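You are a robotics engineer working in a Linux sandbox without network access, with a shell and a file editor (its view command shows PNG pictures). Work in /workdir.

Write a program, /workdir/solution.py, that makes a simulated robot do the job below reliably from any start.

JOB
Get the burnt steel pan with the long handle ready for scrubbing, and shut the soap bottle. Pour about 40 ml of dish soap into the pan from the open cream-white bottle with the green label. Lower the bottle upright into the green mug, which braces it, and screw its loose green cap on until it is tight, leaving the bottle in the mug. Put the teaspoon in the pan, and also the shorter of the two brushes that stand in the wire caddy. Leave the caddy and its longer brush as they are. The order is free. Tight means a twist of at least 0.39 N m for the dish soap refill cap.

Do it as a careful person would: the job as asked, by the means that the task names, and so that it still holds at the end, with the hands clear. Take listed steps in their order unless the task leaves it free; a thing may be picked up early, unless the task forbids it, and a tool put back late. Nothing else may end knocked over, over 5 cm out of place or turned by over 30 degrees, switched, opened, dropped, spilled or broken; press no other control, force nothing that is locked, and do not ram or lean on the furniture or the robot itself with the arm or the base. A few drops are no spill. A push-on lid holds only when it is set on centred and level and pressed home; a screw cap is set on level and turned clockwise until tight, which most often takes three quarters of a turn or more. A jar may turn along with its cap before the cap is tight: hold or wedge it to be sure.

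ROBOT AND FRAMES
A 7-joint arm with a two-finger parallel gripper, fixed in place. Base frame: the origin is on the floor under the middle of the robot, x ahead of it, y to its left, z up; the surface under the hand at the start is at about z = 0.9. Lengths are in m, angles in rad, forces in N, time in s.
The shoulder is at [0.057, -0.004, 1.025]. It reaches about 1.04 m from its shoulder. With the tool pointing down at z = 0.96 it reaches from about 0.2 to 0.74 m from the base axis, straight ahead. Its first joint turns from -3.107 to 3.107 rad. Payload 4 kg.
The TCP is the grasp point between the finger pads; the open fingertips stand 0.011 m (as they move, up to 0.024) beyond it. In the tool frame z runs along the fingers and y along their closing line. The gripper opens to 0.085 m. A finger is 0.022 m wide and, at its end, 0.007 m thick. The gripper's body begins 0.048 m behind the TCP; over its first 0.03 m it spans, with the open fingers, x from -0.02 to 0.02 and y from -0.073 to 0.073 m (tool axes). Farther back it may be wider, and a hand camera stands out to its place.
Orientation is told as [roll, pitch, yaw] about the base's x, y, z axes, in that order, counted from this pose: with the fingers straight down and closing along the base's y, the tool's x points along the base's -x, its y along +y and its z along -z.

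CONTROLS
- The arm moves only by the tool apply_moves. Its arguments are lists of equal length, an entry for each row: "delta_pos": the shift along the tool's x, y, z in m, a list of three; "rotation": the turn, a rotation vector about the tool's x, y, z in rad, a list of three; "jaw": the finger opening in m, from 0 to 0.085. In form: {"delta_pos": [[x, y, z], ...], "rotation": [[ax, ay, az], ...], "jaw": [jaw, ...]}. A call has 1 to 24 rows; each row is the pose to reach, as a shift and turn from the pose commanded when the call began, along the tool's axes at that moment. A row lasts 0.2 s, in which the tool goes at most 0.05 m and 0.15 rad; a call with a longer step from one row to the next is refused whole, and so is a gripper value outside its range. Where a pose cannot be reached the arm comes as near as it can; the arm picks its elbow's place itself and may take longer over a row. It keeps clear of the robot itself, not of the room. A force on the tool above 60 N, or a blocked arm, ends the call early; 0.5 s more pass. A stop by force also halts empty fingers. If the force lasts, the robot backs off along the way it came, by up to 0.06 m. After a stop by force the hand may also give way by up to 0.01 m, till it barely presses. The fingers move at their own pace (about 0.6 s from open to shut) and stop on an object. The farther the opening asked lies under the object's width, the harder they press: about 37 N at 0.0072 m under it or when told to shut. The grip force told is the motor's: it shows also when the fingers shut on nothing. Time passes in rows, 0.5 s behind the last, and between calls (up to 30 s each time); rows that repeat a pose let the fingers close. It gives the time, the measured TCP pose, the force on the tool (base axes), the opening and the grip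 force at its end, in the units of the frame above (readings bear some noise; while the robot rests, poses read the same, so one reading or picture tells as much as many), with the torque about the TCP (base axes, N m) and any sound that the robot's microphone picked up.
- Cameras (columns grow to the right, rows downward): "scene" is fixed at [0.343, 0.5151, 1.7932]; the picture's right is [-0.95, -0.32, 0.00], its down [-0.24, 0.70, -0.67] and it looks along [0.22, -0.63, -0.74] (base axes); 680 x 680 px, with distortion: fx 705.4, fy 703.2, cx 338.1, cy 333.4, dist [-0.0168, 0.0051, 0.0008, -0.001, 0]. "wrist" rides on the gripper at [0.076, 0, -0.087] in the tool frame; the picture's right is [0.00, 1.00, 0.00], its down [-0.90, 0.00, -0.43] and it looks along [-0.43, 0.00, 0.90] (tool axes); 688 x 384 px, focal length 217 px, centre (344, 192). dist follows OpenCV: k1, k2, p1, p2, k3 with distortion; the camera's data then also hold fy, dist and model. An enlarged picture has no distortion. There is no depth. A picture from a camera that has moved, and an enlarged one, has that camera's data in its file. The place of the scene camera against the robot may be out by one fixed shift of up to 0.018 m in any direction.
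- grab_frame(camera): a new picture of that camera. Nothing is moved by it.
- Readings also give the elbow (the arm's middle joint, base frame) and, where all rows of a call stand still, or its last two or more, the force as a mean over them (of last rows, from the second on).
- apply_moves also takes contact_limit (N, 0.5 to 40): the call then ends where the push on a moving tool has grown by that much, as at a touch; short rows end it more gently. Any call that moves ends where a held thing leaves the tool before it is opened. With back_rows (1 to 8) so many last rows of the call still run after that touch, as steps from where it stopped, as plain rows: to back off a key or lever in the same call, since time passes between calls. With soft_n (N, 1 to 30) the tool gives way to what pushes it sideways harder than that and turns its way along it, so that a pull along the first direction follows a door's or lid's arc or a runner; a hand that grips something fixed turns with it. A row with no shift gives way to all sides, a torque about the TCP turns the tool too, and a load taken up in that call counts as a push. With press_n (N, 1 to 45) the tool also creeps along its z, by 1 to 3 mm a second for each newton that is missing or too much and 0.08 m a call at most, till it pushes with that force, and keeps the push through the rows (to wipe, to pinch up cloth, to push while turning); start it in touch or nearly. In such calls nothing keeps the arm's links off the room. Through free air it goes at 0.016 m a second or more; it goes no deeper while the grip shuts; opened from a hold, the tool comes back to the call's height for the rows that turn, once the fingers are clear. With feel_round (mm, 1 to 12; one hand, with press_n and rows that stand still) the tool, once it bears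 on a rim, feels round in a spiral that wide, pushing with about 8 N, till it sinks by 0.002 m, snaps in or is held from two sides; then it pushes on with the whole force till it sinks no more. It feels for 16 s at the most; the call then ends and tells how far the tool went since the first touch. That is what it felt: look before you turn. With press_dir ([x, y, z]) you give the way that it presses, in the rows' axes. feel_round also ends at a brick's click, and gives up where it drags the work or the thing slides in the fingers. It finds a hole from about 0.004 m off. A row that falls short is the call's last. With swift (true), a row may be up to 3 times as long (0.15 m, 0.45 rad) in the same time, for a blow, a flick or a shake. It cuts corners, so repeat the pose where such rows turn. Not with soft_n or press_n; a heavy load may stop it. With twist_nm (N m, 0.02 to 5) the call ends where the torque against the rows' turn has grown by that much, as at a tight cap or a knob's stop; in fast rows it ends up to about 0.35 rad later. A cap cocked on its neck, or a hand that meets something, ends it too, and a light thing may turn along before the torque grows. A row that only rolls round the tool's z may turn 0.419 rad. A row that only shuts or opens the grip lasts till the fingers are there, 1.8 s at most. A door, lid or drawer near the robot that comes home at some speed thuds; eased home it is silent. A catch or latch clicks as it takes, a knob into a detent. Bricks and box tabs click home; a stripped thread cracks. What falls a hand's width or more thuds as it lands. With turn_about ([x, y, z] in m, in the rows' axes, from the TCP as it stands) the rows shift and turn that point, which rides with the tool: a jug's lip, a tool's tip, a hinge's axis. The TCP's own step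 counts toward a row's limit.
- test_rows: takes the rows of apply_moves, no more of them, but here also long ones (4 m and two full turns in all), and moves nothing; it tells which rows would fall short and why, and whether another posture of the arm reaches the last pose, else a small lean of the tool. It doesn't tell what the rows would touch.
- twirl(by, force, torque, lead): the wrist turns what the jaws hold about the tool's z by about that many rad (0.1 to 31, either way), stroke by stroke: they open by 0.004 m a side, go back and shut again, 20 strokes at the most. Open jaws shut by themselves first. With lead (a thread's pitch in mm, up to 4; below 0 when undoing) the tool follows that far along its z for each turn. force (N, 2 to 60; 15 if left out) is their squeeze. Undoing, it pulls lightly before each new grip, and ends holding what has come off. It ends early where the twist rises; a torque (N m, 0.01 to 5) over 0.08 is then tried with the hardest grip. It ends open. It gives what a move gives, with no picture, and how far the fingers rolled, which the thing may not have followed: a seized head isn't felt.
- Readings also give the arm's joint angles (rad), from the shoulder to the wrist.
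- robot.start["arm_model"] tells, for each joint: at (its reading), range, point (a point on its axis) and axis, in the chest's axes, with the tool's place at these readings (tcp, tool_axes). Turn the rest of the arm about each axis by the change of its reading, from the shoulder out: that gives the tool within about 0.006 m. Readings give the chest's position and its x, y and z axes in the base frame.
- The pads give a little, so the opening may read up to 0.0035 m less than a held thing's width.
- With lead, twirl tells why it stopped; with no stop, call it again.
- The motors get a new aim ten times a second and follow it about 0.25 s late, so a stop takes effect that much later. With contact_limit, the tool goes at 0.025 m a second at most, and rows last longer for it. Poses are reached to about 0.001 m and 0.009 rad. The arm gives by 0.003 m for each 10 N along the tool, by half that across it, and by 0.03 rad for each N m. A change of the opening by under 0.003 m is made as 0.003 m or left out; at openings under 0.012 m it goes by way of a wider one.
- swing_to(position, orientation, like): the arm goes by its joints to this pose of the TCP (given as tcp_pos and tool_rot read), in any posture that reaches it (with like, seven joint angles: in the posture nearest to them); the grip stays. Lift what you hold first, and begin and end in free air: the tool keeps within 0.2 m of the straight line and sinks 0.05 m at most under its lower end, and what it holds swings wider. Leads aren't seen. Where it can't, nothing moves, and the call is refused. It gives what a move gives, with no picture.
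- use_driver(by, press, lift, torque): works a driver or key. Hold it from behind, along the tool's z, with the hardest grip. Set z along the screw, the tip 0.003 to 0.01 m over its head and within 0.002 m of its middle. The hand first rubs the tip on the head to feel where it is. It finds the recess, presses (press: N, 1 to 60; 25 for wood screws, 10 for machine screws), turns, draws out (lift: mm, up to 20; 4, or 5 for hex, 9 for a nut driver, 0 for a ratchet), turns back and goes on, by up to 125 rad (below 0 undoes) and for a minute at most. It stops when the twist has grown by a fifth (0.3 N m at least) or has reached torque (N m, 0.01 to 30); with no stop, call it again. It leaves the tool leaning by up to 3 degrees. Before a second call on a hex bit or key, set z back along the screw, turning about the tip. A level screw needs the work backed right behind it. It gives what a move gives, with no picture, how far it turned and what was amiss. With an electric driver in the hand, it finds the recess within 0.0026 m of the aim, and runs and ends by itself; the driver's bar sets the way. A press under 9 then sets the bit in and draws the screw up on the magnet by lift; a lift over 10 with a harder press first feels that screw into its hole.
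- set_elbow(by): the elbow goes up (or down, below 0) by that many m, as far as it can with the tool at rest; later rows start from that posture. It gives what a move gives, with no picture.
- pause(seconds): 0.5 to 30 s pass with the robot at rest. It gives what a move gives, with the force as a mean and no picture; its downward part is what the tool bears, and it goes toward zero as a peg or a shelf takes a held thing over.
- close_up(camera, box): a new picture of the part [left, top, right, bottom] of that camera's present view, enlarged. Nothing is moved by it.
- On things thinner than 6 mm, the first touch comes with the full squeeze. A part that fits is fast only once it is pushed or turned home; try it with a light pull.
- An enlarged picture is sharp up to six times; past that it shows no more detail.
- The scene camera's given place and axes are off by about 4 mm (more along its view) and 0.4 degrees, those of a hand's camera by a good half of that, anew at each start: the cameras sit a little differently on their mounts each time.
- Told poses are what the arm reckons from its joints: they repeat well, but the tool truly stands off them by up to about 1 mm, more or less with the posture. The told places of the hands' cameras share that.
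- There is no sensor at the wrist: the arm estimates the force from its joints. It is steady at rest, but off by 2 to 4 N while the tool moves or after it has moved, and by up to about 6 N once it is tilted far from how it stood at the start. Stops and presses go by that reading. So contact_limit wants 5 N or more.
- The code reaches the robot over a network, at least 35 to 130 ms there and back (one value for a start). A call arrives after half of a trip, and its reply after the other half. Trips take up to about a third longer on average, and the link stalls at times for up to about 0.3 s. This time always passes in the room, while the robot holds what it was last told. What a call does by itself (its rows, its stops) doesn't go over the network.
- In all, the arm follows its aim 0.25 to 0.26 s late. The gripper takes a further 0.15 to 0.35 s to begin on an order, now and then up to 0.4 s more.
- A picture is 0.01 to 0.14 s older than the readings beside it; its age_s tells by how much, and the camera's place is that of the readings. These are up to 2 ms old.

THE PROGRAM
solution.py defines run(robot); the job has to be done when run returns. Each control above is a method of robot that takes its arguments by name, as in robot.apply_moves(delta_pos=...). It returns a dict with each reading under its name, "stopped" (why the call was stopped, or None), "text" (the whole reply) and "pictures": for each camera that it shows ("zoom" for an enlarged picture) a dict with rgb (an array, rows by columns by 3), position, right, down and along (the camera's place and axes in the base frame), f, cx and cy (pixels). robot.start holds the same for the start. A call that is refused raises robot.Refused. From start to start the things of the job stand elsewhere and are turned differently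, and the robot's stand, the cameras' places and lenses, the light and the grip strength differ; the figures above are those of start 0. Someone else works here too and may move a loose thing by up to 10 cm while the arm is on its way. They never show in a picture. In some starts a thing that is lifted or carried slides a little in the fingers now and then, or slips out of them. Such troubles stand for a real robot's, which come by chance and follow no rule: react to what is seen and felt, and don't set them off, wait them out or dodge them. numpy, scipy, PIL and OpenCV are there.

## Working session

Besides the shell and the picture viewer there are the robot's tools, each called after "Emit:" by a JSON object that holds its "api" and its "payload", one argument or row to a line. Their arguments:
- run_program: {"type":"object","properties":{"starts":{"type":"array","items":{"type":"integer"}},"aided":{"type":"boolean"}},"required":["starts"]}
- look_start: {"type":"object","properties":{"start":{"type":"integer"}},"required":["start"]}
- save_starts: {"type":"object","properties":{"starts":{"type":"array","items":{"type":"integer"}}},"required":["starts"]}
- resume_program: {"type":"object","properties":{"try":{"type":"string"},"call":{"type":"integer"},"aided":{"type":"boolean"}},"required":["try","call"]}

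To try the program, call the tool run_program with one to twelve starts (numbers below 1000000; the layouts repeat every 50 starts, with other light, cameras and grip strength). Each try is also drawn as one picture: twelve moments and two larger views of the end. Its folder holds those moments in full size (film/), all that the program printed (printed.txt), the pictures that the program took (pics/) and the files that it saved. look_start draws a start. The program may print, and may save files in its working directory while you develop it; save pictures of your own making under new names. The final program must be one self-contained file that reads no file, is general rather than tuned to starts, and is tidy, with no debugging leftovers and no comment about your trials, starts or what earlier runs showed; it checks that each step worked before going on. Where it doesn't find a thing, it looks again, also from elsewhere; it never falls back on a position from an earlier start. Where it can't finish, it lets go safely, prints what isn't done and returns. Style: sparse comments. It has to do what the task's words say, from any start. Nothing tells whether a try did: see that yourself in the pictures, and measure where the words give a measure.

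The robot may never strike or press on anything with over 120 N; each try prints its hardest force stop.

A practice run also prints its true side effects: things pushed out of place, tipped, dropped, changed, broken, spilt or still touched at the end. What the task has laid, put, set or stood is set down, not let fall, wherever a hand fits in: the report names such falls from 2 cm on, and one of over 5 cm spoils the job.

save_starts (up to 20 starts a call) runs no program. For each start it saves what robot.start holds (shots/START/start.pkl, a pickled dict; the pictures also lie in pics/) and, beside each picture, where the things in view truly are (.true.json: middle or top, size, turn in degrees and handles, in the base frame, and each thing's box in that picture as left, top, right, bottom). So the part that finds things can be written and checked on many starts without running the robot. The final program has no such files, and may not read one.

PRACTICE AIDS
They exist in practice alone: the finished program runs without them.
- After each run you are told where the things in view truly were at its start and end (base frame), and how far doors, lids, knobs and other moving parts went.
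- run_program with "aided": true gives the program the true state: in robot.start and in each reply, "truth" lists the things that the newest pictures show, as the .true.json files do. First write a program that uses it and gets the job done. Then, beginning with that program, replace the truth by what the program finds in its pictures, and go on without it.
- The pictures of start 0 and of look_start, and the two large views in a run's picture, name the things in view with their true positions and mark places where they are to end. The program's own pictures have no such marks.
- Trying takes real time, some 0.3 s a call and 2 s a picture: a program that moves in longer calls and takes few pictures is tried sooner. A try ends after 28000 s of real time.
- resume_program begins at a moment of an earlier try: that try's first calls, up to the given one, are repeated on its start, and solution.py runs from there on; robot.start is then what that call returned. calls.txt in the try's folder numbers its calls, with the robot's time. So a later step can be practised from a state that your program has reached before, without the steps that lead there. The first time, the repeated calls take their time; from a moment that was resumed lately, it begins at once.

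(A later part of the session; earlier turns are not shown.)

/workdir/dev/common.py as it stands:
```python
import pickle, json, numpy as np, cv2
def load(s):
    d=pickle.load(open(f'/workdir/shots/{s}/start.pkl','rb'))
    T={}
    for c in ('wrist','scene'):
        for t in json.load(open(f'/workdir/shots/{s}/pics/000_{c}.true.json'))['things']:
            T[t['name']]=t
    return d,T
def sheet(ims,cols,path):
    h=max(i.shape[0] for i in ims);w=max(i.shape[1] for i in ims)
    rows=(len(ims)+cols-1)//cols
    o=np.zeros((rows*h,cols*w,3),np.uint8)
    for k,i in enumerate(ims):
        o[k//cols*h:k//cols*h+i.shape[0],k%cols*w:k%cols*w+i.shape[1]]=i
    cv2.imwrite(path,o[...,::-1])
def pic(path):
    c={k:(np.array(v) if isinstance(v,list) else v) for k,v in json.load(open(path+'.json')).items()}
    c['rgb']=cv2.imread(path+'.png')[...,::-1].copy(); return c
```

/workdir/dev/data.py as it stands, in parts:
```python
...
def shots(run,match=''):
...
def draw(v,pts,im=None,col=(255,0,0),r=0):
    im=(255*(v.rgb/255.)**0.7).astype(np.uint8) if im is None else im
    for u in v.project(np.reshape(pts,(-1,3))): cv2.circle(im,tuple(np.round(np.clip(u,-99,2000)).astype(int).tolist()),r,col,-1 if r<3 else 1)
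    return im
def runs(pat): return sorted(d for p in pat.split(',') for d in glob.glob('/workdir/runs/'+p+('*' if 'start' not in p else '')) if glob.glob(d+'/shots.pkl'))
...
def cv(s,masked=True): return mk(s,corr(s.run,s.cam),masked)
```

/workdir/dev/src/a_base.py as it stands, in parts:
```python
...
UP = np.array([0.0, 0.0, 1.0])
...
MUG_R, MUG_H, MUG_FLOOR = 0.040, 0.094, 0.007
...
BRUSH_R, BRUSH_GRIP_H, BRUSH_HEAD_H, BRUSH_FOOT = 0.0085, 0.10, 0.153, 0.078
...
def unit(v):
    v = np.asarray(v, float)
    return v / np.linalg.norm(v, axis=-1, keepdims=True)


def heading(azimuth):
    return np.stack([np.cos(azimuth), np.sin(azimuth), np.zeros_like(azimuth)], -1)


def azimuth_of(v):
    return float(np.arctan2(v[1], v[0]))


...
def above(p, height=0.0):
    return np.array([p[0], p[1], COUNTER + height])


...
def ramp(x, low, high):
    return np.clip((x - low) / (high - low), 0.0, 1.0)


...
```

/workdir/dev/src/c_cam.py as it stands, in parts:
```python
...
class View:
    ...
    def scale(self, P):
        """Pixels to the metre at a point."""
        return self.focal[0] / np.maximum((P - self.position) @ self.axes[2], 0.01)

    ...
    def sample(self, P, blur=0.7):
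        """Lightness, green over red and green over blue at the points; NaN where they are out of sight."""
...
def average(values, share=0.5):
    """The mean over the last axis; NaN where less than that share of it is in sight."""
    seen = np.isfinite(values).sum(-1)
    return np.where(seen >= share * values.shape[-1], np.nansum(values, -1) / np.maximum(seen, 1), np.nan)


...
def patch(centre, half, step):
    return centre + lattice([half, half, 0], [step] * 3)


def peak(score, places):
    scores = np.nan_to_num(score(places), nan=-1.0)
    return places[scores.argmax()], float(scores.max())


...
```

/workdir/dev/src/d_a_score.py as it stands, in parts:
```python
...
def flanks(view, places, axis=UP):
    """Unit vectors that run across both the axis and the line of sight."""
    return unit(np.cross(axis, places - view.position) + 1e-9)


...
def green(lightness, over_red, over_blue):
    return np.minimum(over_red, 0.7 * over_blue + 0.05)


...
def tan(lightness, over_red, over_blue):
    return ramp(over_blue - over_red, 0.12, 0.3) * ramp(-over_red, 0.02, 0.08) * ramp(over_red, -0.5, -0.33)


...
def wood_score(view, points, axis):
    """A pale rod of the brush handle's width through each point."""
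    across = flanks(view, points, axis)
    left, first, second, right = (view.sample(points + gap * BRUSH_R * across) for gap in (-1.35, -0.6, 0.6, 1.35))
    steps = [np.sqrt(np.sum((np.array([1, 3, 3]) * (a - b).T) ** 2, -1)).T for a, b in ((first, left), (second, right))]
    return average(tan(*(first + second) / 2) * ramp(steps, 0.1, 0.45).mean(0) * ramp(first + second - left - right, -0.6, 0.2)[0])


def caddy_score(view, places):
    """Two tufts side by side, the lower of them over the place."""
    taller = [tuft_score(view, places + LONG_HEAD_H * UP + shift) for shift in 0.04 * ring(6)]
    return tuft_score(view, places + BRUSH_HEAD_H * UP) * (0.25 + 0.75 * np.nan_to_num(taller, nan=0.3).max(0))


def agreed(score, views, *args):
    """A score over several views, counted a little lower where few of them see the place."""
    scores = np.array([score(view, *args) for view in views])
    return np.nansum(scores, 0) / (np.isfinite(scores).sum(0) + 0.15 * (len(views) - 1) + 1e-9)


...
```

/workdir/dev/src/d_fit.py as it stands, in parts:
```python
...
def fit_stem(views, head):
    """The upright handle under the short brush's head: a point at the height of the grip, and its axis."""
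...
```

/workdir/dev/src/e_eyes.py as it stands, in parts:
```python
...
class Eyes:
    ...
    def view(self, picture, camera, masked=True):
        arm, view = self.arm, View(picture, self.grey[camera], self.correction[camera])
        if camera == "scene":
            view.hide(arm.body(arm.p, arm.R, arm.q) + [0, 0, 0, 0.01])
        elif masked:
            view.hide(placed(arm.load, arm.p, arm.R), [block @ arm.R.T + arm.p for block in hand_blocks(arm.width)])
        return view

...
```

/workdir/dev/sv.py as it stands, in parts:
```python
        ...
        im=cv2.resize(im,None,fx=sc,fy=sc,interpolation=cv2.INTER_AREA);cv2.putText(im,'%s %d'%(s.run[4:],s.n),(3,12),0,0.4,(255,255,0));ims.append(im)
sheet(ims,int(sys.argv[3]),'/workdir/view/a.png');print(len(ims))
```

```bash
cd /workdir/dev; cat rec.py data.py tk.py bx.sh; cat fake.py; ls /workdir; ls /workdir/runs | tail -5
```

```text
import pickle, sys, traceback
NAMES={'bottle':'dish soap refill bottle','pan':'burnt milk pan','mug':'used mug','spoon':'used teaspoon','brush':'coconut fibre pot brush','cap':'dish soap refill cap','long':'wooden dish brush','wire':'wire sink caddy'}
REC=None
def log(*a):
    REC.lines.append('  '+' '.join(str(x) for x in a))
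def say(*a):
    log(*a);print(*a)
class Rec:
    def __init__(s,robot):
        s.r=robot;s.start=robot.start;s.Refused=robot.Refused;s.T={};s.n=0;s.lines=[];s.shots=[];s.take('start',{},robot.start)
    def take(s,name,kw,o):
        if 'tcp_pos' in o: s.last=o
        f=sys._getframe();tags=[]
        while f:
            n=f.f_code.co_name
            if n not in ('take','call','run','rows','trace','<listcomp>','run0') and f.f_code.co_filename==s.take.__code__.co_filename:
                tags.append(n+(':'+f.f_locals['name'] if isinstance(f.f_locals.get('name'),str) else ''))
            f=f.f_back
        tag='/'.join(tags[::-1]);ch=[];seen=[]
        for t in o.get('truth') or []:
            for k,v in NAMES.items():
                if t['name']==v:
                    old=s.T.get(k);s.T[k]=t;seen.append(k)
                    if not old or old['centre']!=t['centre'] or old['yaw']!=t['yaw'] or old['tilt']!=t['tilt']:
                        ch.append('%s%s y%d t%d'%(k,t['centre'],t['yaw'],t['tilt']))
                    if old and np.linalg.norm(np.subtract(old['centre'],t['centre']))>0.012 and s.last['finger_force']<1 and 'lay' not in tag:
                        print('JUMP',s.n,tag,k,old['centre'],t['centre'],t['tilt'])
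        s.lines.append('%d %.1f %s %s p%s w%.4f F%s %s %s %s'%(s.n,o.get('t',0),name,tag,o.get('tcp_pos'),o.get('gripper_width',0),o.get('force'),o.get('stopped') or '',o.get('sound') or '',' '.join(ch)))
        for c in o.get('pictures') or {}:
            s.shots.append(dict(n=s.n,cam=c,of=kw.get('camera',c),tag=tag,T=dict(s.T),seen=seen,**{k:s.last.get(k) for k in ('tcp_pos','tool_rot','joint angles','gripper_width')}))
    def __getattr__(s,name):
        def call(**kw):
            s.n+=1
            try: o=getattr(s.r,name)(**kw)
            except s.Refused as e:
                s.lines.append('%d REFUSED %s %s'%(s.n,name,e));s.n-=1;raise
            s.take(name,kw,o);return o
        return call
run0=run
def run(robot):
    global REC
    REC=Rec(robot)
    try: run0(REC)
    except Exception: log(traceback.format_exc());print(traceback.format_exc()[-200:])
    open('log.txt','w').write('\n'.join(REC.lines)+'\n');pickle.dump((REC.shots,{k:v for k,v in robot.start.items() if k!='pictures'}),open('shots.pkl','wb'))
import glob,sys,time
from common import *
exec(''.join(open(f).read() for f in sorted(glob.glob('/workdir/dev/src/[a-g]_*.py'))))
exec(open('/workdir/dev/stub.py').read().split('def locate_all')[0])
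class Shot: pass
def shots(run,match=''):
    run=glob.glob('/workdir/runs/'+run)[0] if not run.startswith('/') else run
    S,start=pickle.load(open(run+'/shots.pkl','rb'))
    class Rb: pass
    Rb.start=start;W=World();a=Arm(Rb,W)
    F=sorted(glob.glob(run+'/pics/*.png'))[-len(S):]
    for s,f in zip(S,F):
        assert s['cam'] in f
        if not __import__('re').search(match,s['tag']): continue
        o=Shot();o.__dict__.update(s);o.run=run.split('/')[-1]
        a.note(dict(start,**{k:s[k] for k in ('tcp_pos','tool_rot','joint angles','gripper_width')}))
        o.p,o.R,o.q,o.arm=a.p,a.R,a.q,a;o.cover=a.body(a.p,a.R,a.q)
        o.pic=pic(f[:-4]);o.file=f;o.at,o.facing,o.inward=true_world(s['T'])
        yield o
def draw(v,pts,im=None,col=(255,0,0),r=0):
    im=(255*(v.rgb/255.)**0.7).astype(np.uint8) if im is None else im
    for u in v.project(np.reshape(pts,(-1,3))): cv2.circle(im,tuple(np.round(np.clip(u,-99,2000)).astype(int).tolist()),r,col,-1 if r<3 else 1)
    return im
def runs(pat): return sorted(d for p in pat.split(',') for d in glob.glob('/workdir/runs/'+p+('*' if 'start' not in p else '')) if glob.glob(d+'/shots.pkl'))
_g={}
def greys(run):
    if run not in _g:
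        _g[run]=np.mean([np.median(s.pic['rgb'],axis=(0,1))+1 for s in shots('/workdir/runs/'+run,'survey/outlook|survey/sweep')],0)
    return _g[run]
def mk(s,corr=None,masked=True):
    v=View(s.pic,None if s.cam=='scene' else greys(s.run),corr)
    if not masked: return v
    if s.cam=='scene': v.hide(s.cover)
    else:
        sp=np.zeros((0,4))
        if 0.06<s.gripper_width<0.07: sp=placed(Hold((BOTTLE_H-BOTTLE_GRIP_H)*Hold.SQUARE,Hold.SQUARE).spheres(),s.p,s.R)
        v.hide(sp,[b@s.R.T+s.p for b in hand_blocks(s.gripper_width)])
    return v
LOG=[]
def log(*a): LOG.append(a)
say=log
_c={}
def eyes(run):
    E=Eyes.__new__(Eyes);E.planes=[];E.correction={};E.rims=[];r='/workdir/runs/'+run
    for s in list(shots(r,'calibrate/glance'))[-3:]:
        v=mk(s);E.rims.append(Sighting(v,above(fit_mug(v,s.at['mug'],0)[0],MUG_H)))
    E.recalibrate();E.first=E.correction['wrist']
    for s in list(shots(r,'held_mouth'))[:1]:
        v=mk(s,E.first,False);m=s.at['bottle']+BOTTLE_H*UP;g=Sighting(v,near_mouth(v,m,UP,0.008));E.recalibrate((g,m,UP,0.0007),(g,s.p,s.R[:,1],0.0005))
    s=next(shots(r,'survey/frame'));E.world=World();E.world.at=s.at;E.align_scene(mk(s))
    return E
def corr(run,cam='wrist'):
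    if run not in _c: _c[run]=eyes(run)
    return _c[run].correction['scene' if cam=='scene' else 'wrist']
def cv(s,masked=True): return mk(s,corr(s.run,s.cam),masked)
from data import *
import warnings;warnings.simplefilter('error',RuntimeWarning)
def fake(S):
    E=Eyes.__new__(Eyes);s=S[0];E.world=World();E.world.at=dict(s.at);E.world.facing=dict(s.facing)
    class A: p,R=s.p,s.R
    E.arm=A;it=iter(S);E.close_up=lambda p,h,masked=True:cv(next(it),masked);E.frame=lambda c:cv(next(it,S[0]));return E
L=lambda:' '.join(str(x) for x in LOG[-1][1:])
for what in sys.argv[2].split(','):
  print(what)
  for r in runs(sys.argv[1]):
    o=r.split('start')[-1]+': '
    if what in('pan','mug'):
        S=list(shots(r,'moved:'+what))
        for k in range(0,len(S),2):
            E=fake(S[k:k+2]);m=E.moved(what);o+='%s %s/%s'%('MOVED' if m else '',*LOG[-1][2:4]);hit=[]
            for d in 0.04*ring(3):
                E=fake(S[k:k+2]);E.world.at[what]=E.world.at[what]+d;hit.append(round(1000*apart(E.world.at[what],S[k].at[what])) if E.moved(what) else -1)
            o+=' %s |'%hit
    if what=='stem':
        S=list(shots(r,'brush/close_up'))
        if S: E=fake(S);E.world.at['caddy']=S[0].at['caddy']+[0.01,0.01,0];ax=E.stem([cv(s) for s in S[:2]]);o+='%s %s %s'%(LOG[-2:],(1000*(E.world.at['caddy']-S[0].at['caddy'])).round(1),ax)
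    if what=='held':
        for s in shots(r,'held_cap'):
            E=fake([s]);u=s.R.T@(np.array(s.T['cap']['centre'])-0.009*UP-s.p)*[0,0,1]
            try: E.held_cap(u,cv(s))
            except Trouble: o+='X'
            o+=L()+' | '
    if what=='capped':
        for s in shots(r,'cap_on_bottle'): E=fake([s]);E.cap_on_bottle();o+='%s %s %s | '%(*LOG[-1][1:3],(1000*(E.world.at['bottle']-s.at['bottle']))[:2].round(1))
    if what=='inmug':
        for s in shots(r,'bottle_in_mug/close'): E=fake([s]);E.bottle_in_mug();o+=L()+' | '
    if what=='hollow':
        for s in shots(r,'glance:cap'):
            v=cv(s);side=s.T['cap']['tilt']>45;f=fit_cap(v,s.at['cap'],0 if side else None)
            if f is None: continue
            ax=heading(s.facing['cap']-np.pi/2) if side else UP
            o+='%s%.2f '%('s'*side,cap_hollowness(v,above(f[0],CAP_R if side else CAP_H/2)+CAP_H/2*ax,ax))
    if what=='inpan':
        S=list(shots(r,'find:pan'));F=[counter_map(cv(s),above(fit_pan(cv(s),s.at['pan'],0)[0],PAN_FLOOR),0.06,0.001) for s in S]
        for a,b,s in zip(F,F[1:],S[1:]): E=fake([s]);E.pan_floor=lambda:b;E.newly_in_pan(a);o+=s.tag[:5]+' '+L()+' | '
    if len(o)>6: print(o)
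cat src/[a-g]_*.py $1 rec.py $2 | sed 's/self.lens = robot.start\["pictures"\]\["wrist"\]/self.lens = dict(f=217.2,cx=344,cy=192,rgb=np.zeros((384,688,3)))/' > ../solution.py
import sys,time,glob,traceback
from common import *
exec(''.join(open(f).read() for f in sorted(glob.glob('src/[a-g]_*.py'))))
from tplan import setup as _s
log=say=lambda *a:None
def one(s,shake=0):
    W0,a0=_s(s%50);Rb=a0.robot;J=Job(Rb);a=J.arm;W=J.world;W.at,W.facing,W.inward=dict(W0.at),W0.facing,W0.inward;E=J.eyes
    note=''
    if s>=50:
        rng=np.random.default_rng(s);n=['bottle','cap','spoon','mug','pan'][s//50%5];old=W.at.pop(n);r=dict(bottle=.033,cap=.02,spoon=.04,mug=.045,pan=.07)[n]
        for _ in range(200):
            p=old+rng.uniform(0.04,0.1)*heading(rng.uniform(0,6.3))
            if W.clearance(np.array([[*(p+0.02*UP),r]]),('counter',))>0.01 and (p-W0.at['cap'])@np.cross(UP,W.inward)<0.05 and (p-W0.at['caddy'])@W.inward>-0.56: break
        else: p=old
        W.at[n]=p;note=n+str((p-old)[:2].round(2))
    S=dict(t=0,short=0,V=290.)
    def swing(q,splits=2): S['t']+=1+np.abs(q-a.q).max()*2;a.q=q;a.p,a.R=a.model.forward(q)[:2];return True
    def rows(poses,**k):
        S['t']+=0.5+0.2*len(poses)
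        a.width=a.jaw or dict(bottle=.065,cap=.036,spoon=.007,brush=.016,caddy=.016)[S['name']]
        for p,R in poses:
            q=a.model.follow(a.q,p,R)
            if q is None: S['short']+=1;return
            a.q=q;a.p,a.R=a.model.forward(q)[:2]
        a.torque=np.array([0,0,0.5]) if k.get('press_n')==45 and (a.q[6]-S.setdefault('q7',a.q[6]))**2>4 else np.zeros(3)
    a.swing=swing;a.rows=rows;a.wait=lambda t:None
    E.ahead=a.model.radial(W.at['pan'])+0.4
    for f in ('frame','close_up'): setattr(E,f,lambda *a,**k:None)
    def check(name,*x,**k): S['name']=name;return True
    E.check=E.measure=check;E.moved=lambda n:False;E.bottle_in_mug=E.cap_on_bottle=lambda:True;E.held_cap=lambda u,*a:u;E.held_mouth=lambda g:(g,None)
    J.gauge=lambda *x:290-J.poured
    exec(open('fake_more.py').read(),dict(globals(),**locals()))
    o=[]
    def survey():
        for ol in OUTLOOKS: E.outlook(*ol)
    for st in [survey]+[getattr(E,n,None) or getattr(J,n) for n in 'calibrate soap set_cap tighten spoon brush'.split()]:
        t=time.time();t0=S['t']
        try: st();o.append('%d/%.0f'%(S['t']-t0,time.time()-t))
        except Trouble as e: o.append('[%s %s %s]'%(st.__name__,e,'/'.join(f.name for f in traceback.extract_tb(e.__traceback__)[2:])));a.load=None
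    return ' '.join([str(s),note,*o,'short %d'%S['short'] if S['short'] else ''])
if __name__=='__main__':
    from multiprocessing import Pool
    for l in Pool(2).imap(one,eval(sys.argv[1])):
        if len(sys.argv)<3 or '[' in l.split(' ',2)[2].split('] ',1)[-1] or 'short' in l or ' [' in l: print(l,flush=True)
dev
pics
runs
shots
solution.py
start0
view
025_start3
025_start33
025_start35
025_start40
025_start7
```

```bash
cd /workdir/dev; export OMP_NUM_THREADS=1; python - <<'E'
import re
f='src/d_a_score.py';s=open(f).read()
s=s.replace("""    steps = [np.sqrt(np.sum((np.array([1, 3, 3]) * (a - b).T) ** 2, -1)).T for a, b in ((first, left), (second, right))]
    return average(tan(*(first + second) / 2) * ramp(steps, 0.1, 0.45).mean(0) * ramp(first + second - left - right, -0.6, 0.2)[0])""","""    steps = np.linalg.norm([1, 3, 3] * np.stack([first - left, second - right], 1).T, axis=-1).T
    paler = ramp((first + second - left - right)[0], -0.6, 0.2)
    return average(tan(*(first + second) / 2) * ramp(steps, 0.1, 0.45).mean(0) * paler)""")
open(f,'w').write(s)
E
time python tk.py 025 stem,held,capped,inmug,hollow,inpan 2>&1 | tail -70
```

```text
stem
28: [('tuft', 0.76), ('stem', 0.65)] [-2.1 -2.8  0. ] [-0.0144201   0.08255704  0.99648201]
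3: [('tuft', 0.75), ('stem', 0.48)] [12.6 -8.6  0. ] [0.01222631 0.12744873 0.9917698 ]
40: [('tuft', 0.75), ('stem', 0.5)] [-12.1  -7.5   0. ] [0.06276735 0.10798987 0.99216856]
7: [('tuft', 0.76), ('stem', 0.47)] [-0.3  0.5  0. ] [0.12705026 0.04002511 0.9910884 ]
held
14: [ 0.49 -0.89] 0.75 | [ 0.47 -0.27] 0.74 | [ 0.58 -0.28] 0.78 | [ 0.85 -0.42] 0.79 | [ 0.02 -0.17] 0.74 | 
28: [-0.69 -0.03] 0.75 | [-0.52  0.43] 0.76 | 
3: [-0.25  0.68] 0.68 | [0.92 0.52] 0.79 | 
33: [ 0.5  -0.49] 0.75 | [3.78 1.96] 0.32 | [ 0.14 -1.51] 0.35 | [-0.24 -1.56] 0.36 | [ 0.22 -1.07] 0.38 | [ 0.93 -1.54] 0.32 | 
40: [-0.28  0.45] 0.71 | [0.52 0.24] 0.79 | 
7: [-0.64 -0.01] 0.75 | [-0.44 -0.17] 0.79 | [-0.8  -0.24] 0.78 | [-0.48 -0.16] 0.78 | 
capped
28: 0.98 0.96 [-0.4 -0.5] | 1.0 0.9 [ 0.5 -0.2] | 
3: 1.0 0.94 [-0.3 -1.4] | 1.0 0.92 [ 1.2 -1.1] | 1.0 0.88 [ 0.5 -1.4] | 
40: 1.0 1.0 [ 0.2 -1. ] | 1.0 0.92 [0.7 0.5] | 
7: 1.0 0.99 [ 0.4 -0.2] | 1.0 0.93 [0.  0.4] | 1.0 0.89 [1.2 0.8] | 1.0 0.83 [-0.1  0.9] | 1.0 0.94 [0.2 1.1] | 1.0 0.69 [0.3 1. ] | 1.0 0.9 [-0.2  0.7] | 1.0 0.71 [-0.5  1.3] | 
inmug
14: [0.74 0.74] | 
22: [0.66 0.66] | 
28: [0.66 0.66] | 
3: [0.59 0.59] | 
33: [0.18 0.18] | [0.27 0.27] | [0.36 0.36] | 
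35: [0.32 0.32] | 
40: [0.45 0.45] | [0.61 0.61] | 
7: [0.69 0.69] | 
hollow
14: 0.27 0.25 0.33 
28: 0.28 0.26 0.42 
3: 0.26 0.27 0.31 
33: 0.31 0.30 0.42 s0.16 s0.98 s0.99 
40: 0.32 0.28 0.39 
7: 0.27 0.27 0.37 
inpan
22: soap/ 1735 | 
28: spoon 1850 | brush 3039 | 
3: spoon 2445 | brush 2761 | 
33: soap/ 1721 | soap/ 41 | 
35: soap/ 1204 | 
40: soap/ 197 | soap/ 1148 | spoon 1818 | brush 2856 | 
7: spoon 2499 | brush 3018 | 
real	0m7.413s
user	0m7.134s
sys	0m0.320s
```

```bash
cd /workdir/dev; export OMP_NUM_THREADS=1; sed -n 1,30p stub.py; cat sv.py; cat > t7.py <<'E'
from data import *
ims=[]
for r in runs('025'):
    S=list(shots(r,'brush/close_up'))
    if not S: continue
    V=[cv(s) for s in S[:3]]
    head,score=peak(lambda places: agreed(tuft_score, V[:2], places),patch(above(S[0].at["caddy"], BRUSH_HEAD_H), 0.04, 0.004))
    g,ax=fit_stem(V[:2],head);print(r,head,g,ax,S[0].at['caddy'],S[0].T['brush'])
    row=[]
    for v in V:
        im=draw(v,g+np.linspace(-0.05,0.05,11)[:,None]*ax,r=2)
        draw(v,above(S[0].at['caddy'],BRUSH_GRIP_H),im,(0,255,0),5);draw(v,head,im,(0,0,255),5)
        row.append(cv2.resize(im,(400,400)))
    ims.append(np.hstack(row))
cv2.imwrite('/workdir/view/a.png',np.vstack(ims)[...,::-1])
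E
python t7.py 2>&1 | tail
```

```text
def true_world(T):
    g=lambda n:np.array(T[n]['centre']);y=lambda n:np.radians(T[n]['yaw'])
    at={};facing={};inward=None
    for n,o in (('bottle',0),('mug',0.019),('pan',0.075),('spoon',0),('cap',0)):
        if n in T: at[n]=above(g(n)-o*heading(y(n)));facing[n]=y(n)
    at['bottle'][2]=T['bottle']['centre'][2]-0.095
    if 'brush' in T:
        inward=heading(y('brush')-np.radians(130));at['caddy']=above(g('brush')+0.01*inward-0.006*np.cross(UP,inward))
    return at,facing,inward
def locate_all(self,views):
    self.world.at,self.world.facing,self.world.inward=true_world(REC.T)
def measure(self,name,view):
    at,facing,_=true_world(REC.T);self.world.at[name]=at[name]
    if name in facing: self.world.facing[name]=facing[name]
    return True
def moved(self,name):
    b=self.world.at[name];self.glance(name);self.frame('scene');self.measure(name,None)
    return apart(b,self.world.at[name])>0.006
def bottle_in_mug(self):
    self.close_up(self.world.at['bottle']+0.1*UP,0.12);self.measure('bottle',None);self.measure('mug',None)
    return apart(self.world.at['bottle'],self.world.at['mug'])<0.01
def held_cap(self,under):
    a=self.arm;self.close_up(a.p+a.R@under+CAP_H*UP,0.03,False)
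    return a.R.T@(np.array(REC.T['cap']['centre'])-0.009*UP-a.p)*[1,0,1]
def cap_on_bottle(self):
    self.close_up(self.world.at['bottle']+0.196*UP,0.04);self.measure('bottle',None);return REC.T['cap']['centre'][2]>1.05
for f in (locate_all,measure,moved,bottle_in_mug,held_cap,cap_on_bottle): setattr(Eyes,f.__name__,f)
from data import *
# sv.py runs regex cols scale [maxn]
ims=[]
for r in runs(sys.argv[1]):
    for s in shots(r,sys.argv[2]):
        if len(sys.argv)>5 and s.cam not in sys.argv[5]: continue
        im=s.pic['rgb'];sc=float(sys.argv[4])*(384/680 if s.cam=='scene' and len(sys.argv)<=5 else 1)
        im=cv2.resize(im,None,fx=sc,fy=sc,interpolation=cv2.INTER_AREA);cv2.putText(im,'%s %d'%(s.run[4:],s.n),(3,12),0,0.4,(255,255,0));ims.append(im)
sheet(ims,int(sys.argv[3]),'/workdir/view/a.png');print(len(ims))
/workdir/runs/025_start28 [0.761 0.233 1.053] [0.77089404 0.22621389 1.        ] [-0.0144201   0.08255704  0.99648201] [0.773 0.229 0.9  ] {'name': 'coconut fibre pot brush', 'centre': [0.763, 0.235, 1.004], 'size': [0.06, 0.063, 0.164], 'yaw': 130.0, 'tilt': 5, 'foot_top_z': [0.919, 1.089]}
/workdir/runs/025_start3 [0.757 0.237 1.053] [0.78560092 0.22039149 1.        ] [0.01222633 0.12744874 0.9917698 ] [0.773 0.229 0.9  ] {'name': 'coconut fibre pot brush', 'centre': [0.763, 0.235, 1.004], 'size': [0.06, 0.063, 0.164], 'yaw': 130.0, 'tilt': 5, 'foot_top_z': [0.919, 1.089]}
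/workdir/runs/025_start40 [0.806 0.133 1.053] [0.83036442 0.10828628 1.        ] [2.91622374e-02 4.80753769e-04 9.99574576e-01] [0.822 0.129 0.9  ] {'name': 'coconut fibre pot brush', 'centre': [0.812, 0.135, 1.004], 'size': [0.06, 0.063, 0.164], 'yaw': 130.0, 'tilt': 5, 'foot_top_z': [0.919, 1.089]}
/workdir/runs/025_start7 [0.761 0.191 1.053] [0.77273648 0.17945151 1.        ] [0.12705026 0.04002511 0.9910884 ] [0.773 0.179 0.9  ] {'name': 'coconut fibre pot brush', 'centre': [0.763, 0.185, 1.004], 'size': [0.06, 0.063, 0.164], 'yaw': 130.0, 'tilt': 5, 'foot_top_z': [0.919, 1.089]}
```

View /workdir/view/a.png

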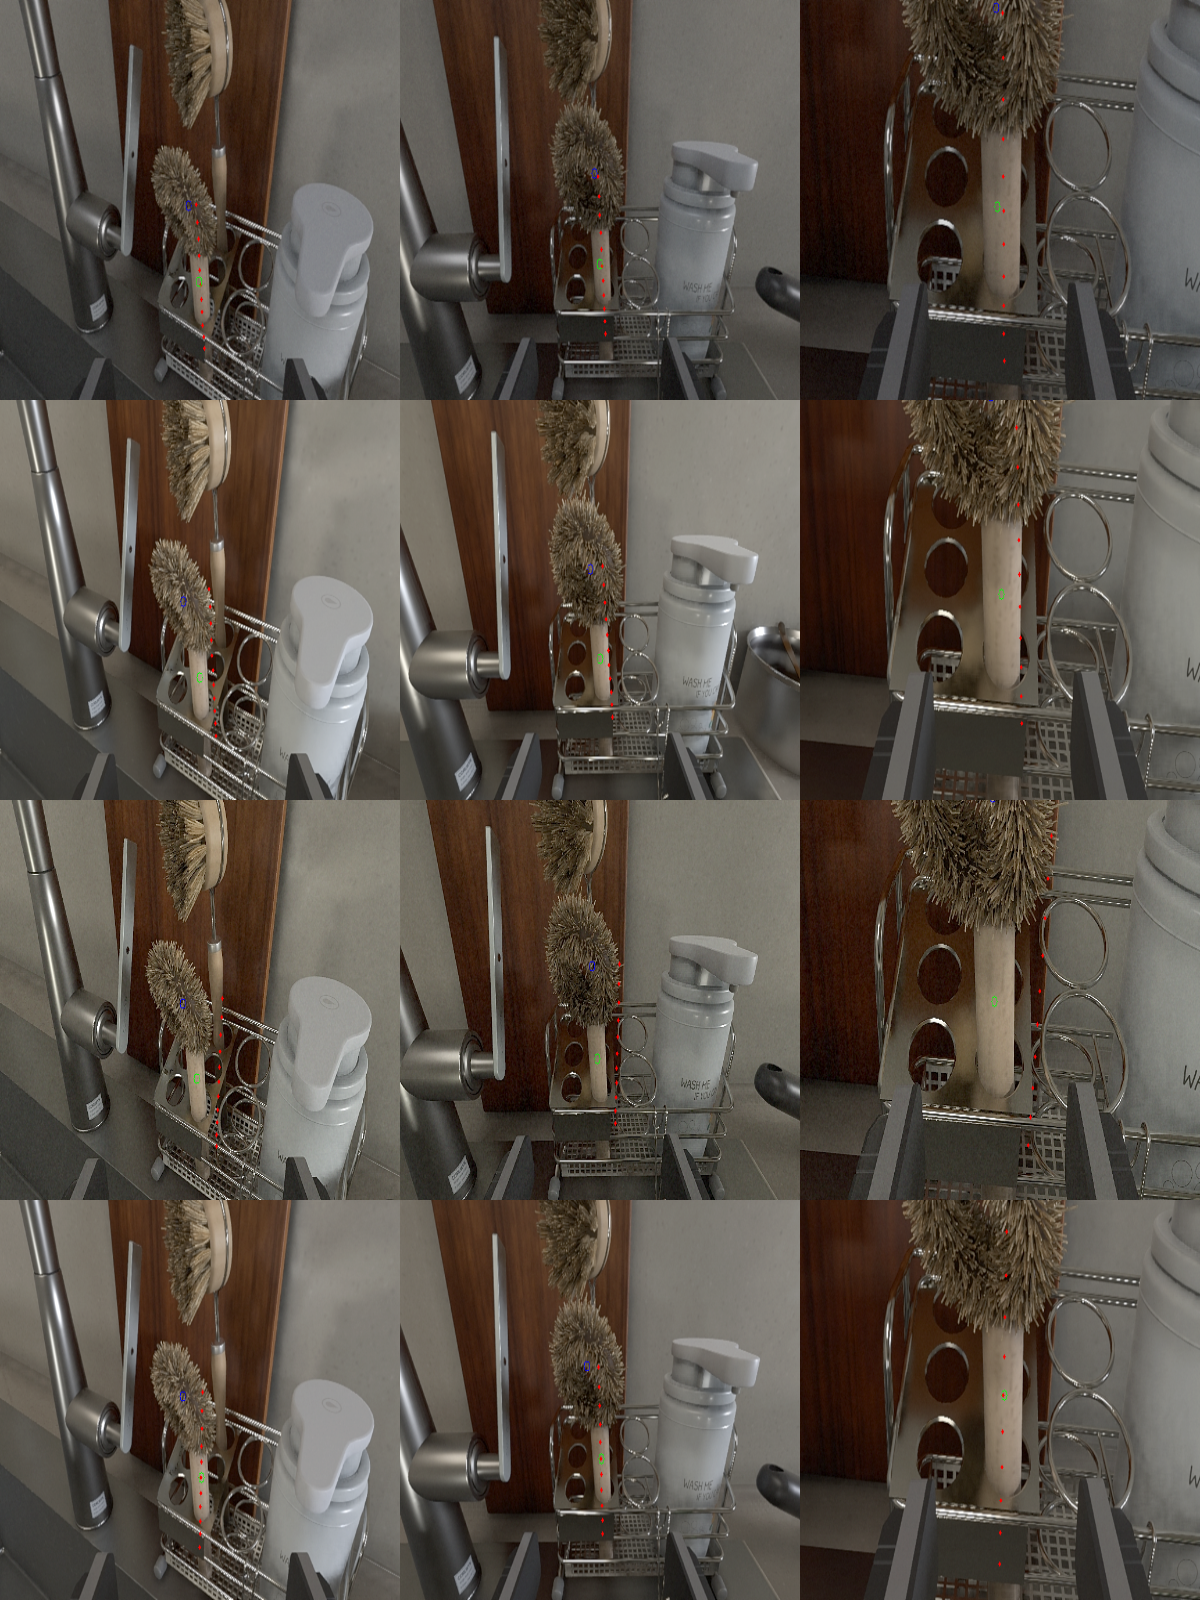

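```bash
cd /workdir/dev; export OMP_NUM_THREADS=1; cat > t7.py <<'E'
from data import *
np.set_printoptions(linewidth=200,precision=2,suppress=True)
for r in runs('025'):
    S=list(shots(r,'brush/close_up'))
    if not S: continue
    print(r)
    for s in S[:3]:
        v=cv(s);g=above(s.at['caddy'],BRUSH_GRIP_H);ax=unit([-0.03,0.078,1]);P=g+np.linspace(-0.016,0.012,8)[:,None]*ax
        c=np.array([average(v.sample(P+gap*BRUSH_R*flanks(v,P,ax))) for gap in (-1.5,-0.7,0,0.7,1.5)]).T
        print(c[0],c[1],c[2],wood_score(v,P[None],ax))
E
python t7.py 2>&1 | tail -20
```

```text
/workdir/runs/025_start28
[-1.48  0.41  0.29  0.11 -0.9 ] [-0.35 -0.12 -0.13 -0.11 -0.14] [0.2  0.1  0.13 0.12 0.1 ] [0.62]
[-1.61  0.22  0.03 -0.33 -1.24] [-0.42 -0.12 -0.11 -0.13 -0.43] [0.32 0.12 0.12 0.13 0.49] [0.73]
[-1.19  0.23  0.03 -0.26 -1.  ] [-0.28 -0.12 -0.11 -0.12 -0.37] [0.25 0.13 0.13 0.13 0.49] [0.73]
/workdir/runs/025_start3
[-1.17  0.59  0.59  0.41 -0.44] [-0.49 -0.06 -0.09 -0.11 -0.13] [0.34 0.02 0.05 0.12 0.13] [0.14]
[-1.05  0.61  0.38  0.14 -1.13] [-0.38 -0.07 -0.11 -0.13 -0.48] [0.36 0.03 0.1  0.17 0.63] [0.47]
[-0.45  0.56  0.32  0.07 -0.84] [-0.1  -0.08 -0.11 -0.13 -0.37] [0.12 0.04 0.11 0.16 0.5 ] [0.51]
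/workdir/runs/025_start40
[-1.18  0.54  0.59  0.46 -0.52] [-0.47 -0.1  -0.12 -0.11 -0.06] [0.19 0.07 0.08 0.11 0.08] [0.34]
[-1.25  0.52  0.37  0.14 -1.14] [-0.52 -0.1  -0.11 -0.13 -0.53] [0.47 0.07 0.11 0.13 0.62] [0.49]
[-0.52  0.62  0.47  0.25 -0.68] [-0.23 -0.11 -0.11 -0.12 -0.4 ] [0.26 0.07 0.09 0.13 0.58] [0.51]
/workdir/runs/025_start7
[-1.43  0.51  0.54  0.42 -0.67] [-0.45 -0.05 -0.09 -0.11 -0.17] [0.34 0.01 0.05 0.1  0.15] [0.17]
[-1.27  0.46  0.27  0.05 -1.58] [-0.44 -0.08 -0.11 -0.13 -0.58] [0.41 0.04 0.1  0.15 0.66] [0.45]
[-0.54  0.54  0.35  0.13 -1.5 ] [-0.14 -0.08 -0.11 -0.12 -0.48] [0.13 0.04 0.1  0.15 0.63] [0.46]
```

```bash
cd /workdir/dev; export OMP_NUM_THREADS=1; python - <<'E'
f='src/d_a_score.py';s=open(f).read()
a=s.index("    left, first, second, right = (view.sample(points + gap * BRUSH_R");b=s.index("def caddy_score")
s=s[:a]+'''    inner, outer = (view.sample(np.stack([points - gap * across, points + gap * across]), 0.0005 * view.scale(points).mean())
                    for gap in (0.65 * BRUSH_R, 1.3 * BRUSH_R))
    wood = ramp(inner[0], -0.9, -0.3) * ramp(inner[1], -0.33, -0.2) * ramp(inner[2] - inner[1], -0.02, 0.08)
    steps = ramp(np.linalg.norm([1, 3, 3] * (inner - outer).T, axis=-1).T, 0.08, 0.8) * ramp((inner - outer)[0], -0.6, 0.0)
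    return average(np.sqrt(np.prod(wood * steps, axis=0)))


'''+s[b:]
open(f,'w').write(s)
E
python t7.py 2>&1 | awk '{print $NF}' | tr '\n' ' ';  python tk.py 025 stem 2>&1 | tail -70; python sv.py 025 'bottle_in_mug' 8 0.5
```

```text
/workdir/runs/025_start28 [0.96] [0.89] [0.93] /workdir/runs/025_start3 [0.95] [0.98] [0.92] /workdir/runs/025_start40 [0.98] [1.] [0.96] /workdir/runs/025_start7 [0.92] [1.] [1.] stem
28: [('tuft', 0.76), ('stem', 0.92)] [-1.8 -2.6  0. ] [-0.01288003  0.09098137  0.9957693 ]
3: [('tuft', 0.75), ('stem', 0.88)] [-2.4 -0.5  0. ] [-0.02693572  0.09345194  0.99525936]
40: [('tuft', 0.75), ('stem', 0.92)] [-0.6 -0.1  0. ] [-0.01792257  0.10054191  0.99477138]
7: [('tuft', 0.76), ('stem', 0.91)] [-3.5 -0.1  0. ] [-0.02473006  0.08507427  0.99606766]
11
```

View /workdir/view/a.png

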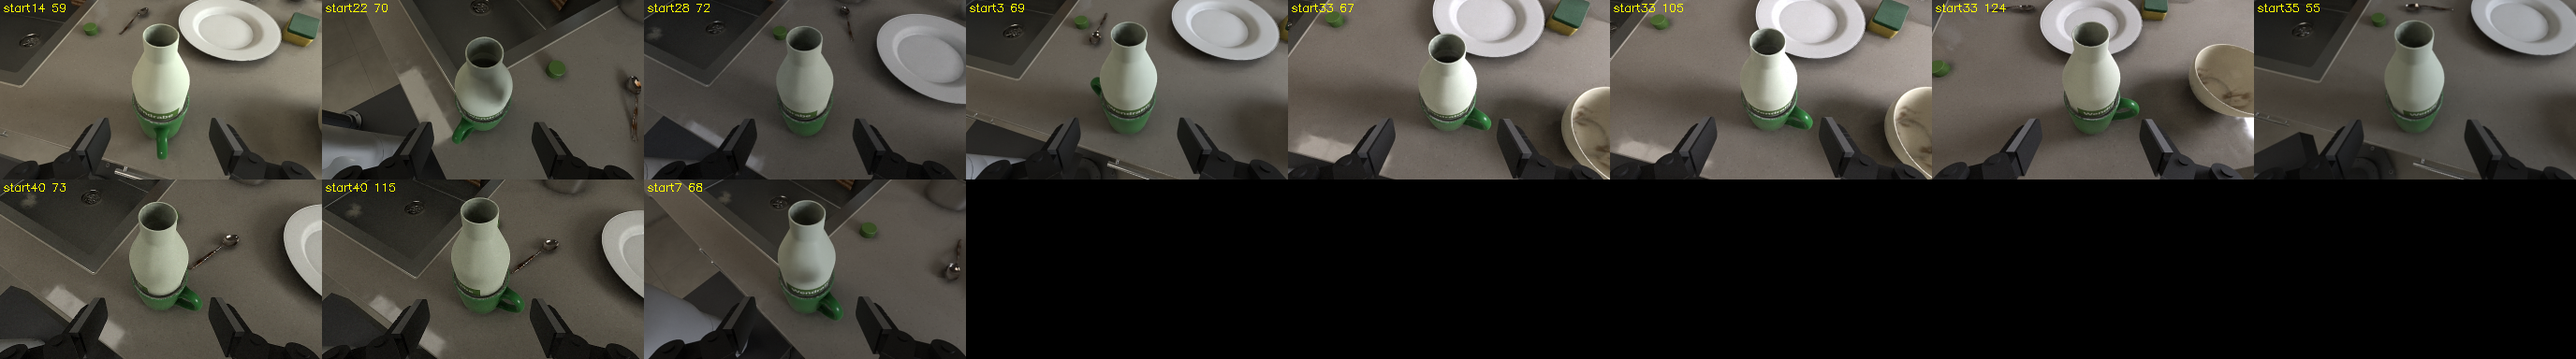

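```bash
cd /workdir/dev; export OMP_NUM_THREADS=1; cat > t7.py <<'E'
from data import *
np.set_printoptions(linewidth=200,precision=2,suppress=True)
for r in runs('025'):
    for s in shots(r,'bottle_in_mug'):
        view=cv(s);foot=s.at['bottle']
        near = heading(azimuth_of(view.position - foot) + np.linspace(-0.6, 0.6, 7))
        wall = above(foot) + (MUG_R - 0.003) * near + np.linspace(0.01, 0.08, 8)[:, None,None] * UP
        print(r[-3:],average(green(*view.sample(wall))))
E
python t7.py 2>&1 | tail -20; grep -h "foot" /workdir/runs/025*/log.txt | head -20
```

```text
t14 [0.27 0.3  0.32 0.33 0.36 0.37 0.4  0.36]
t22 [0.21 0.26 0.29 0.31 0.31 0.35 0.32 0.29]
t28 [0.28 0.3  0.31 0.32 0.32 0.33 0.34 0.33]
rt3 [0.24 0.25 0.26 0.27 0.27 0.27 0.28 0.31]
t33 [0.16 0.19 0.2  0.21 0.22 0.23 0.26 0.27]
t33 [0.17 0.21 0.22 0.23 0.24 0.25 0.26 0.29]
t33 [0.22 0.25 0.27 0.27 0.27 0.27 0.27 0.29]
t35 [0.18 0.22 0.23 0.24 0.24 0.24 0.25 0.27]
t40 [0.24 0.24 0.25 0.26 0.26 0.27 0.28 0.29]
t40 [0.27 0.28 0.29 0.29 0.31 0.32 0.32 0.31]
rt7 [0.22 0.28 0.27 0.3  0.31 0.31 0.35 0.33]
  foot [ 0.3205 -0.3587  0.9891] stopped in row 5: the force on the tool changed by as much as was asked; the commanded pose now lies on the row's line, as far along as the tool got
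  foot [ 0.3234 -0.3572  0.9048] stopped in row 22: the force on the tool changed by as much as was asked; the commanded pose now lies on the row's line, as far along as the tool got
  foot [ 0.2953 -0.0443  0.9874] stopped in row 5: the force on the tool changed by as much as was asked; the commanded pose now lies on the row's line, as far along as the tool got
  foot [ 0.2981 -0.0406  0.9048] stopped in row 22: the force on the tool changed by as much as was asked; the commanded pose now lies on the row's line, as far along as the tool got
  foot [ 0.2993 -0.2169  0.9883] stopped in row 5: the force on the tool changed by as much as was asked; the commanded pose now lies on the row's line, as far along as the tool got
  foot [ 0.3026 -0.2146  0.9047] stopped in row 22: the force on the tool changed by as much as was asked; the commanded pose now lies on the row's line, as far along as the tool got
  foot [ 0.2583 -0.2515  0.9054] stopped in row 22: the force on the tool changed by as much as was asked; the commanded pose now lies on the row's line, as far along as the tool got
  foot [ 0.3149 -0.3792  0.9076] stopped in row 22: the force on the tool changed by as much as was asked; the commanded pose now lies on the row's line, as far along as the tool got
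  foot [ 0.3128 -0.3787  0.9113] stopped in row 21: the force on the tool changed by as much as was asked; the commanded pose now lies on the row's line, as far along as the tool got
  foot [-0.0076 -0.4307  0.9119] stopped in row 21: the force on the tool changed by as much as was asked; the commanded pose now lies on the row's line, as far along as the tool got
  foot [ 0.3577 -0.2249  0.9104] stopped in row 21: the force on the tool changed by as much as was asked; the commanded pose now lies on the row's line, as far along as the tool got
  foot [ 0.3578 -0.2244  0.9106] stopped in row 21: the force on the tool changed by as much as was asked; the commanded pose now lies on the row's line, as far along as the tool got
  foot [ 0.2586 -0.0961  0.9075] stopped in row 22: the force on the tool changed by as much as was asked; the commanded pose now lies on the row's line, as far along as the tool got
```

```bash
cd /workdir/dev; grep -n feel_round *.py | cut -c1-220; grep -rhi "felt round\|feel_round\|drag" /workdir/runs/*/printed.txt /workdir/runs/*/log.txt | cut -c1-400 | head; grep -h "cap on" /workdir/runs/025*/printed.txt; cat x2.py | head -40; cat l.py
```

```text
cap on [0.5 0.  0.3] True
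cap on [ 0.8 -0.4  0.2] True
cap on [ 0.7 -0.5 -0.6] True
cap on [ 0.   0.4 -0.2] True
cap on [-0.3  0.3 -9.8] True
cap on [  0.1  -0.3 -10.3] True
cap on [-0.3 -0.   7.5] True
cap on [ 0.5 -0.4  7.2] True
cap on [0.1 0.1 6.6] True
cap on [ 0.3 -0.2  6.7] True
cap on [ 0.2 -0.3 -9.6] True
cap on [ 0.4 -0.2 -0.7] True
cap on [ 0.9 -0.4  0. ] True
cap on [  0.8   0.3 -10. ] True

def run(robot):
    J=Job(robot);a=J.arm;a.jaw=0.0;W=J.world
    J.eyes.frame('scene');J.eyes.locate_all(None);del W.at['bottle']
    if SINK: W.at['pan']=np.array([0.58,-0.17,0.9]);del W.facing['pan']
    H=Hold(0.072*Hold.SQUARE,Hold.SQUARE);a.load=H.spheres()
    way,st=J.plan.pour(H,1.6);a.trace(way)
    def gauge():
        a.go(*way[-1]);a.wait(1.0)
        v=J.eyes.close_up(a.p+a.R@H.mouth,0.025,False);m=near_mouth(v,a.p+a.R@H.mouth,a.R@H.axis,0.006)
        l=soap_level(v,m,a.R@H.axis)
        return l and round(millilitres(l),1)
    V=gauge();print(V)
    for E,n in DOSES:
        ang=brim_angle(V-E)
        a.trace([H.tipped(*st,x) for x in np.linspace(0,brim_angle(V),16)[1:]]);t0=a.time;a.go(*H.tipped(*st,ang));t1=a.time
        real=np.arccos((a.R@H.axis)[2])
        a.rows([(a.p,a.R)]*n+[H.tipped(*st,x) for x in np.linspace(ang,1.0,6)[1:]]);t2=a.time
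        a.trace([H.tipped(*st,x) for x in np.linspace(1.0,0,10)[1:]])
        V2=gauge()
        print(E,n,'real',(V-capacity(real)).round(1),round(t1-t0,2),round(t2-t1,2),V2,round(V-V2,1));V=V2
from data import *
for s in shots(sys.argv[1],sys.argv[2] if len(sys.argv)>2 else ''): print(s.n,s.cam,s.tag,s.file.split('/')[-1])
```

```bash
cd /workdir/runs; grep -n "twist" 025_start3/log.txt | tail -32 | cut -c1-120; tail -12 025_start35/log.txt | cut -c1-260
```

```text
150:  twist -0.09 [ 2.2  3.3 43.6] [ 0.0004 -0.0013  0.022 ]
152:  twist -0.07 [ 1.3  2.8 45. ] [ 0.001  -0.0013  0.0218]
154:  twist -0.08 [ 1.3  2.  45.9] [ 0.0006 -0.0017  0.0217]
156:  twist 0.03 [ 2.3  2.3 44.5] [ 0.0004 -0.0014  0.0218]
158:  twist -0.02 [ 2.   1.8 44.8] [ 0.0006 -0.0013  0.0217]
160:  twist 0.03 [ 2.6  3.  45. ] [ 0.0003 -0.0018  0.0216]
162:  twist 0.1 [ 3.5  2.2 45.9] [ 0.0001 -0.0015  0.0215]
172:  twist 0.04 [-2.7  3.  44.9] [-0.0001 -0.0013  0.0211]
174:  twist 0.05 [-3.2  2.1 45.4] [ 0.0002 -0.0012  0.0211]
176:  twist 0.23 [-2.4  2.3 44.6] [ 0.0002 -0.0011  0.021 ]
178:  twist 0.35 [-1.5  4.2 44. ] [ 0.     -0.001   0.0209]
180:  twist 0.25 [-1.2  2.5 43.1] [-0.0005 -0.0006  0.0209]
182:  twist 0.35 [-0.5  3.8 44.6] [ 0.0005 -0.0006  0.0207]
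184:  twist 0.22 [ 1.7  2.4 42.4] [ 0.0012 -0.0014  0.0205]
186:  twist 0.28 [ 0.8 -0.5 43.6] [ 0.0012 -0.002   0.0205]
188:  twist 0.4 [ 0.2 -2.1 45.8] [ 0.001  -0.0027  0.0201]
190:  twist 0.39 [ 1.4 -2.1 44.5] [ 0.0005 -0.0033  0.02  ]
192:  twist 0.36 [ 1.1  0.2 44.9] [ 0.0001 -0.0039  0.0192]
194:  twist 0.23 [ 2.7 -2.6 43.1] [-0.0007 -0.0036  0.0187]
196:  twist 0.14 [ 2.4 -1.7 43.2] [-0.0011 -0.004   0.018 ]
198:  twist 0.0 [ 4.1 -3.3 44.6] [-0.0017 -0.0031  0.0166]
200:  twist 0.29 [ 2.3 -3.6 40.7] [-0.0024 -0.0035  0.0145]
202:  twist 0.13 [ 1.9 -4.5 20.6] [-0.003  -0.0028  0.0019]
204:  twist 0.04 [-0.3 -0.1  9.2] [-0.0061 -0.0001 -0.0234]
206:  twist 0.22 [-0.3  1.9 33.2] [-0.0047  0.0003 -0.0285]
208:  twist 0.26 [ 0.4  3.7 45. ] [-0.0043  0.0015 -0.0286]
210:  twist 0.44 [-0.2  4.5 45.6] [-0.0034  0.0027 -0.0286]
222:  twist 0.36 [-2.8  3.  44.4] [ 0.0005 -0.0003  0.0213]
224:  twist 0.36 [-2.6  2.8 43.5] [ 0.0008 -0.0003  0.0211]
226:  twist 0.42 [-2.   1.2 45.9] [ 0.0008 -0.0005  0.0209]
228:  twist 0.48 [-1.3  1.1 43.2] [ 0.0013 -0.0011  0.0203]
231:  twists [0.36 0.36 0.42 0.48]
71 107.5 apply_moves soap/lift p[-0.0064, -0.43, 1.143] w0.0640 F[0.9, 0.4, -3.5]   bottle[-0.007, -0.43, 1.12] y-79 t0
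72 115.3 apply_moves soap/pour/move p[0.4833, -0.6267, 1.1377] w0.0640 F[1.4, -1.2, -2.8]   bottle[0.483, -0.627, 1.109] y-37 t4
73 0.0 close_up soap/pour/regard_bottle/held_mouth/close_up pNone w0.0000 FNone   
  held [-7.8  1.  -0.9]
74 118.3 apply_moves soap/pour/carry:pan/move p[0.4948, -0.5747, 1.1085] w0.0640 F[1.3, -0.8, -2.3]   bottle[0.496, -0.559, 1.084] y-32 t34
75 0.0 close_up soap/pour/carry:pan/moved:pan/glance:pan/close_up pNone w0.0000 FNone   
76 0.0 grab_frame soap/pour/carry:pan/moved:pan/frame pNone w0.0000 FNone   
77 120.6 apply_moves soap/pour/carry:pan/move p[0.499, -0.5543, 1.086] w0.0640 F[1.5, -0.6, -2.3]   bottle[0.502, -0.529, 1.074] y-22 t67
78 122.7 apply_moves soap/pour/tip/move p[0.4998, -0.5514, 1.0986] w0.0640 F[1.6, -0.7, -3.5]   bottle[0.504, -0.524, 1.092] y-17 t78
  TROUBLE soap the arm did not get to its pose None
79 0.0 grab_frame let_go/frame pNone w0.0000 FNone   
80 0.0 grab_frame let_go/frame pNone w0.0000 FNone   
```

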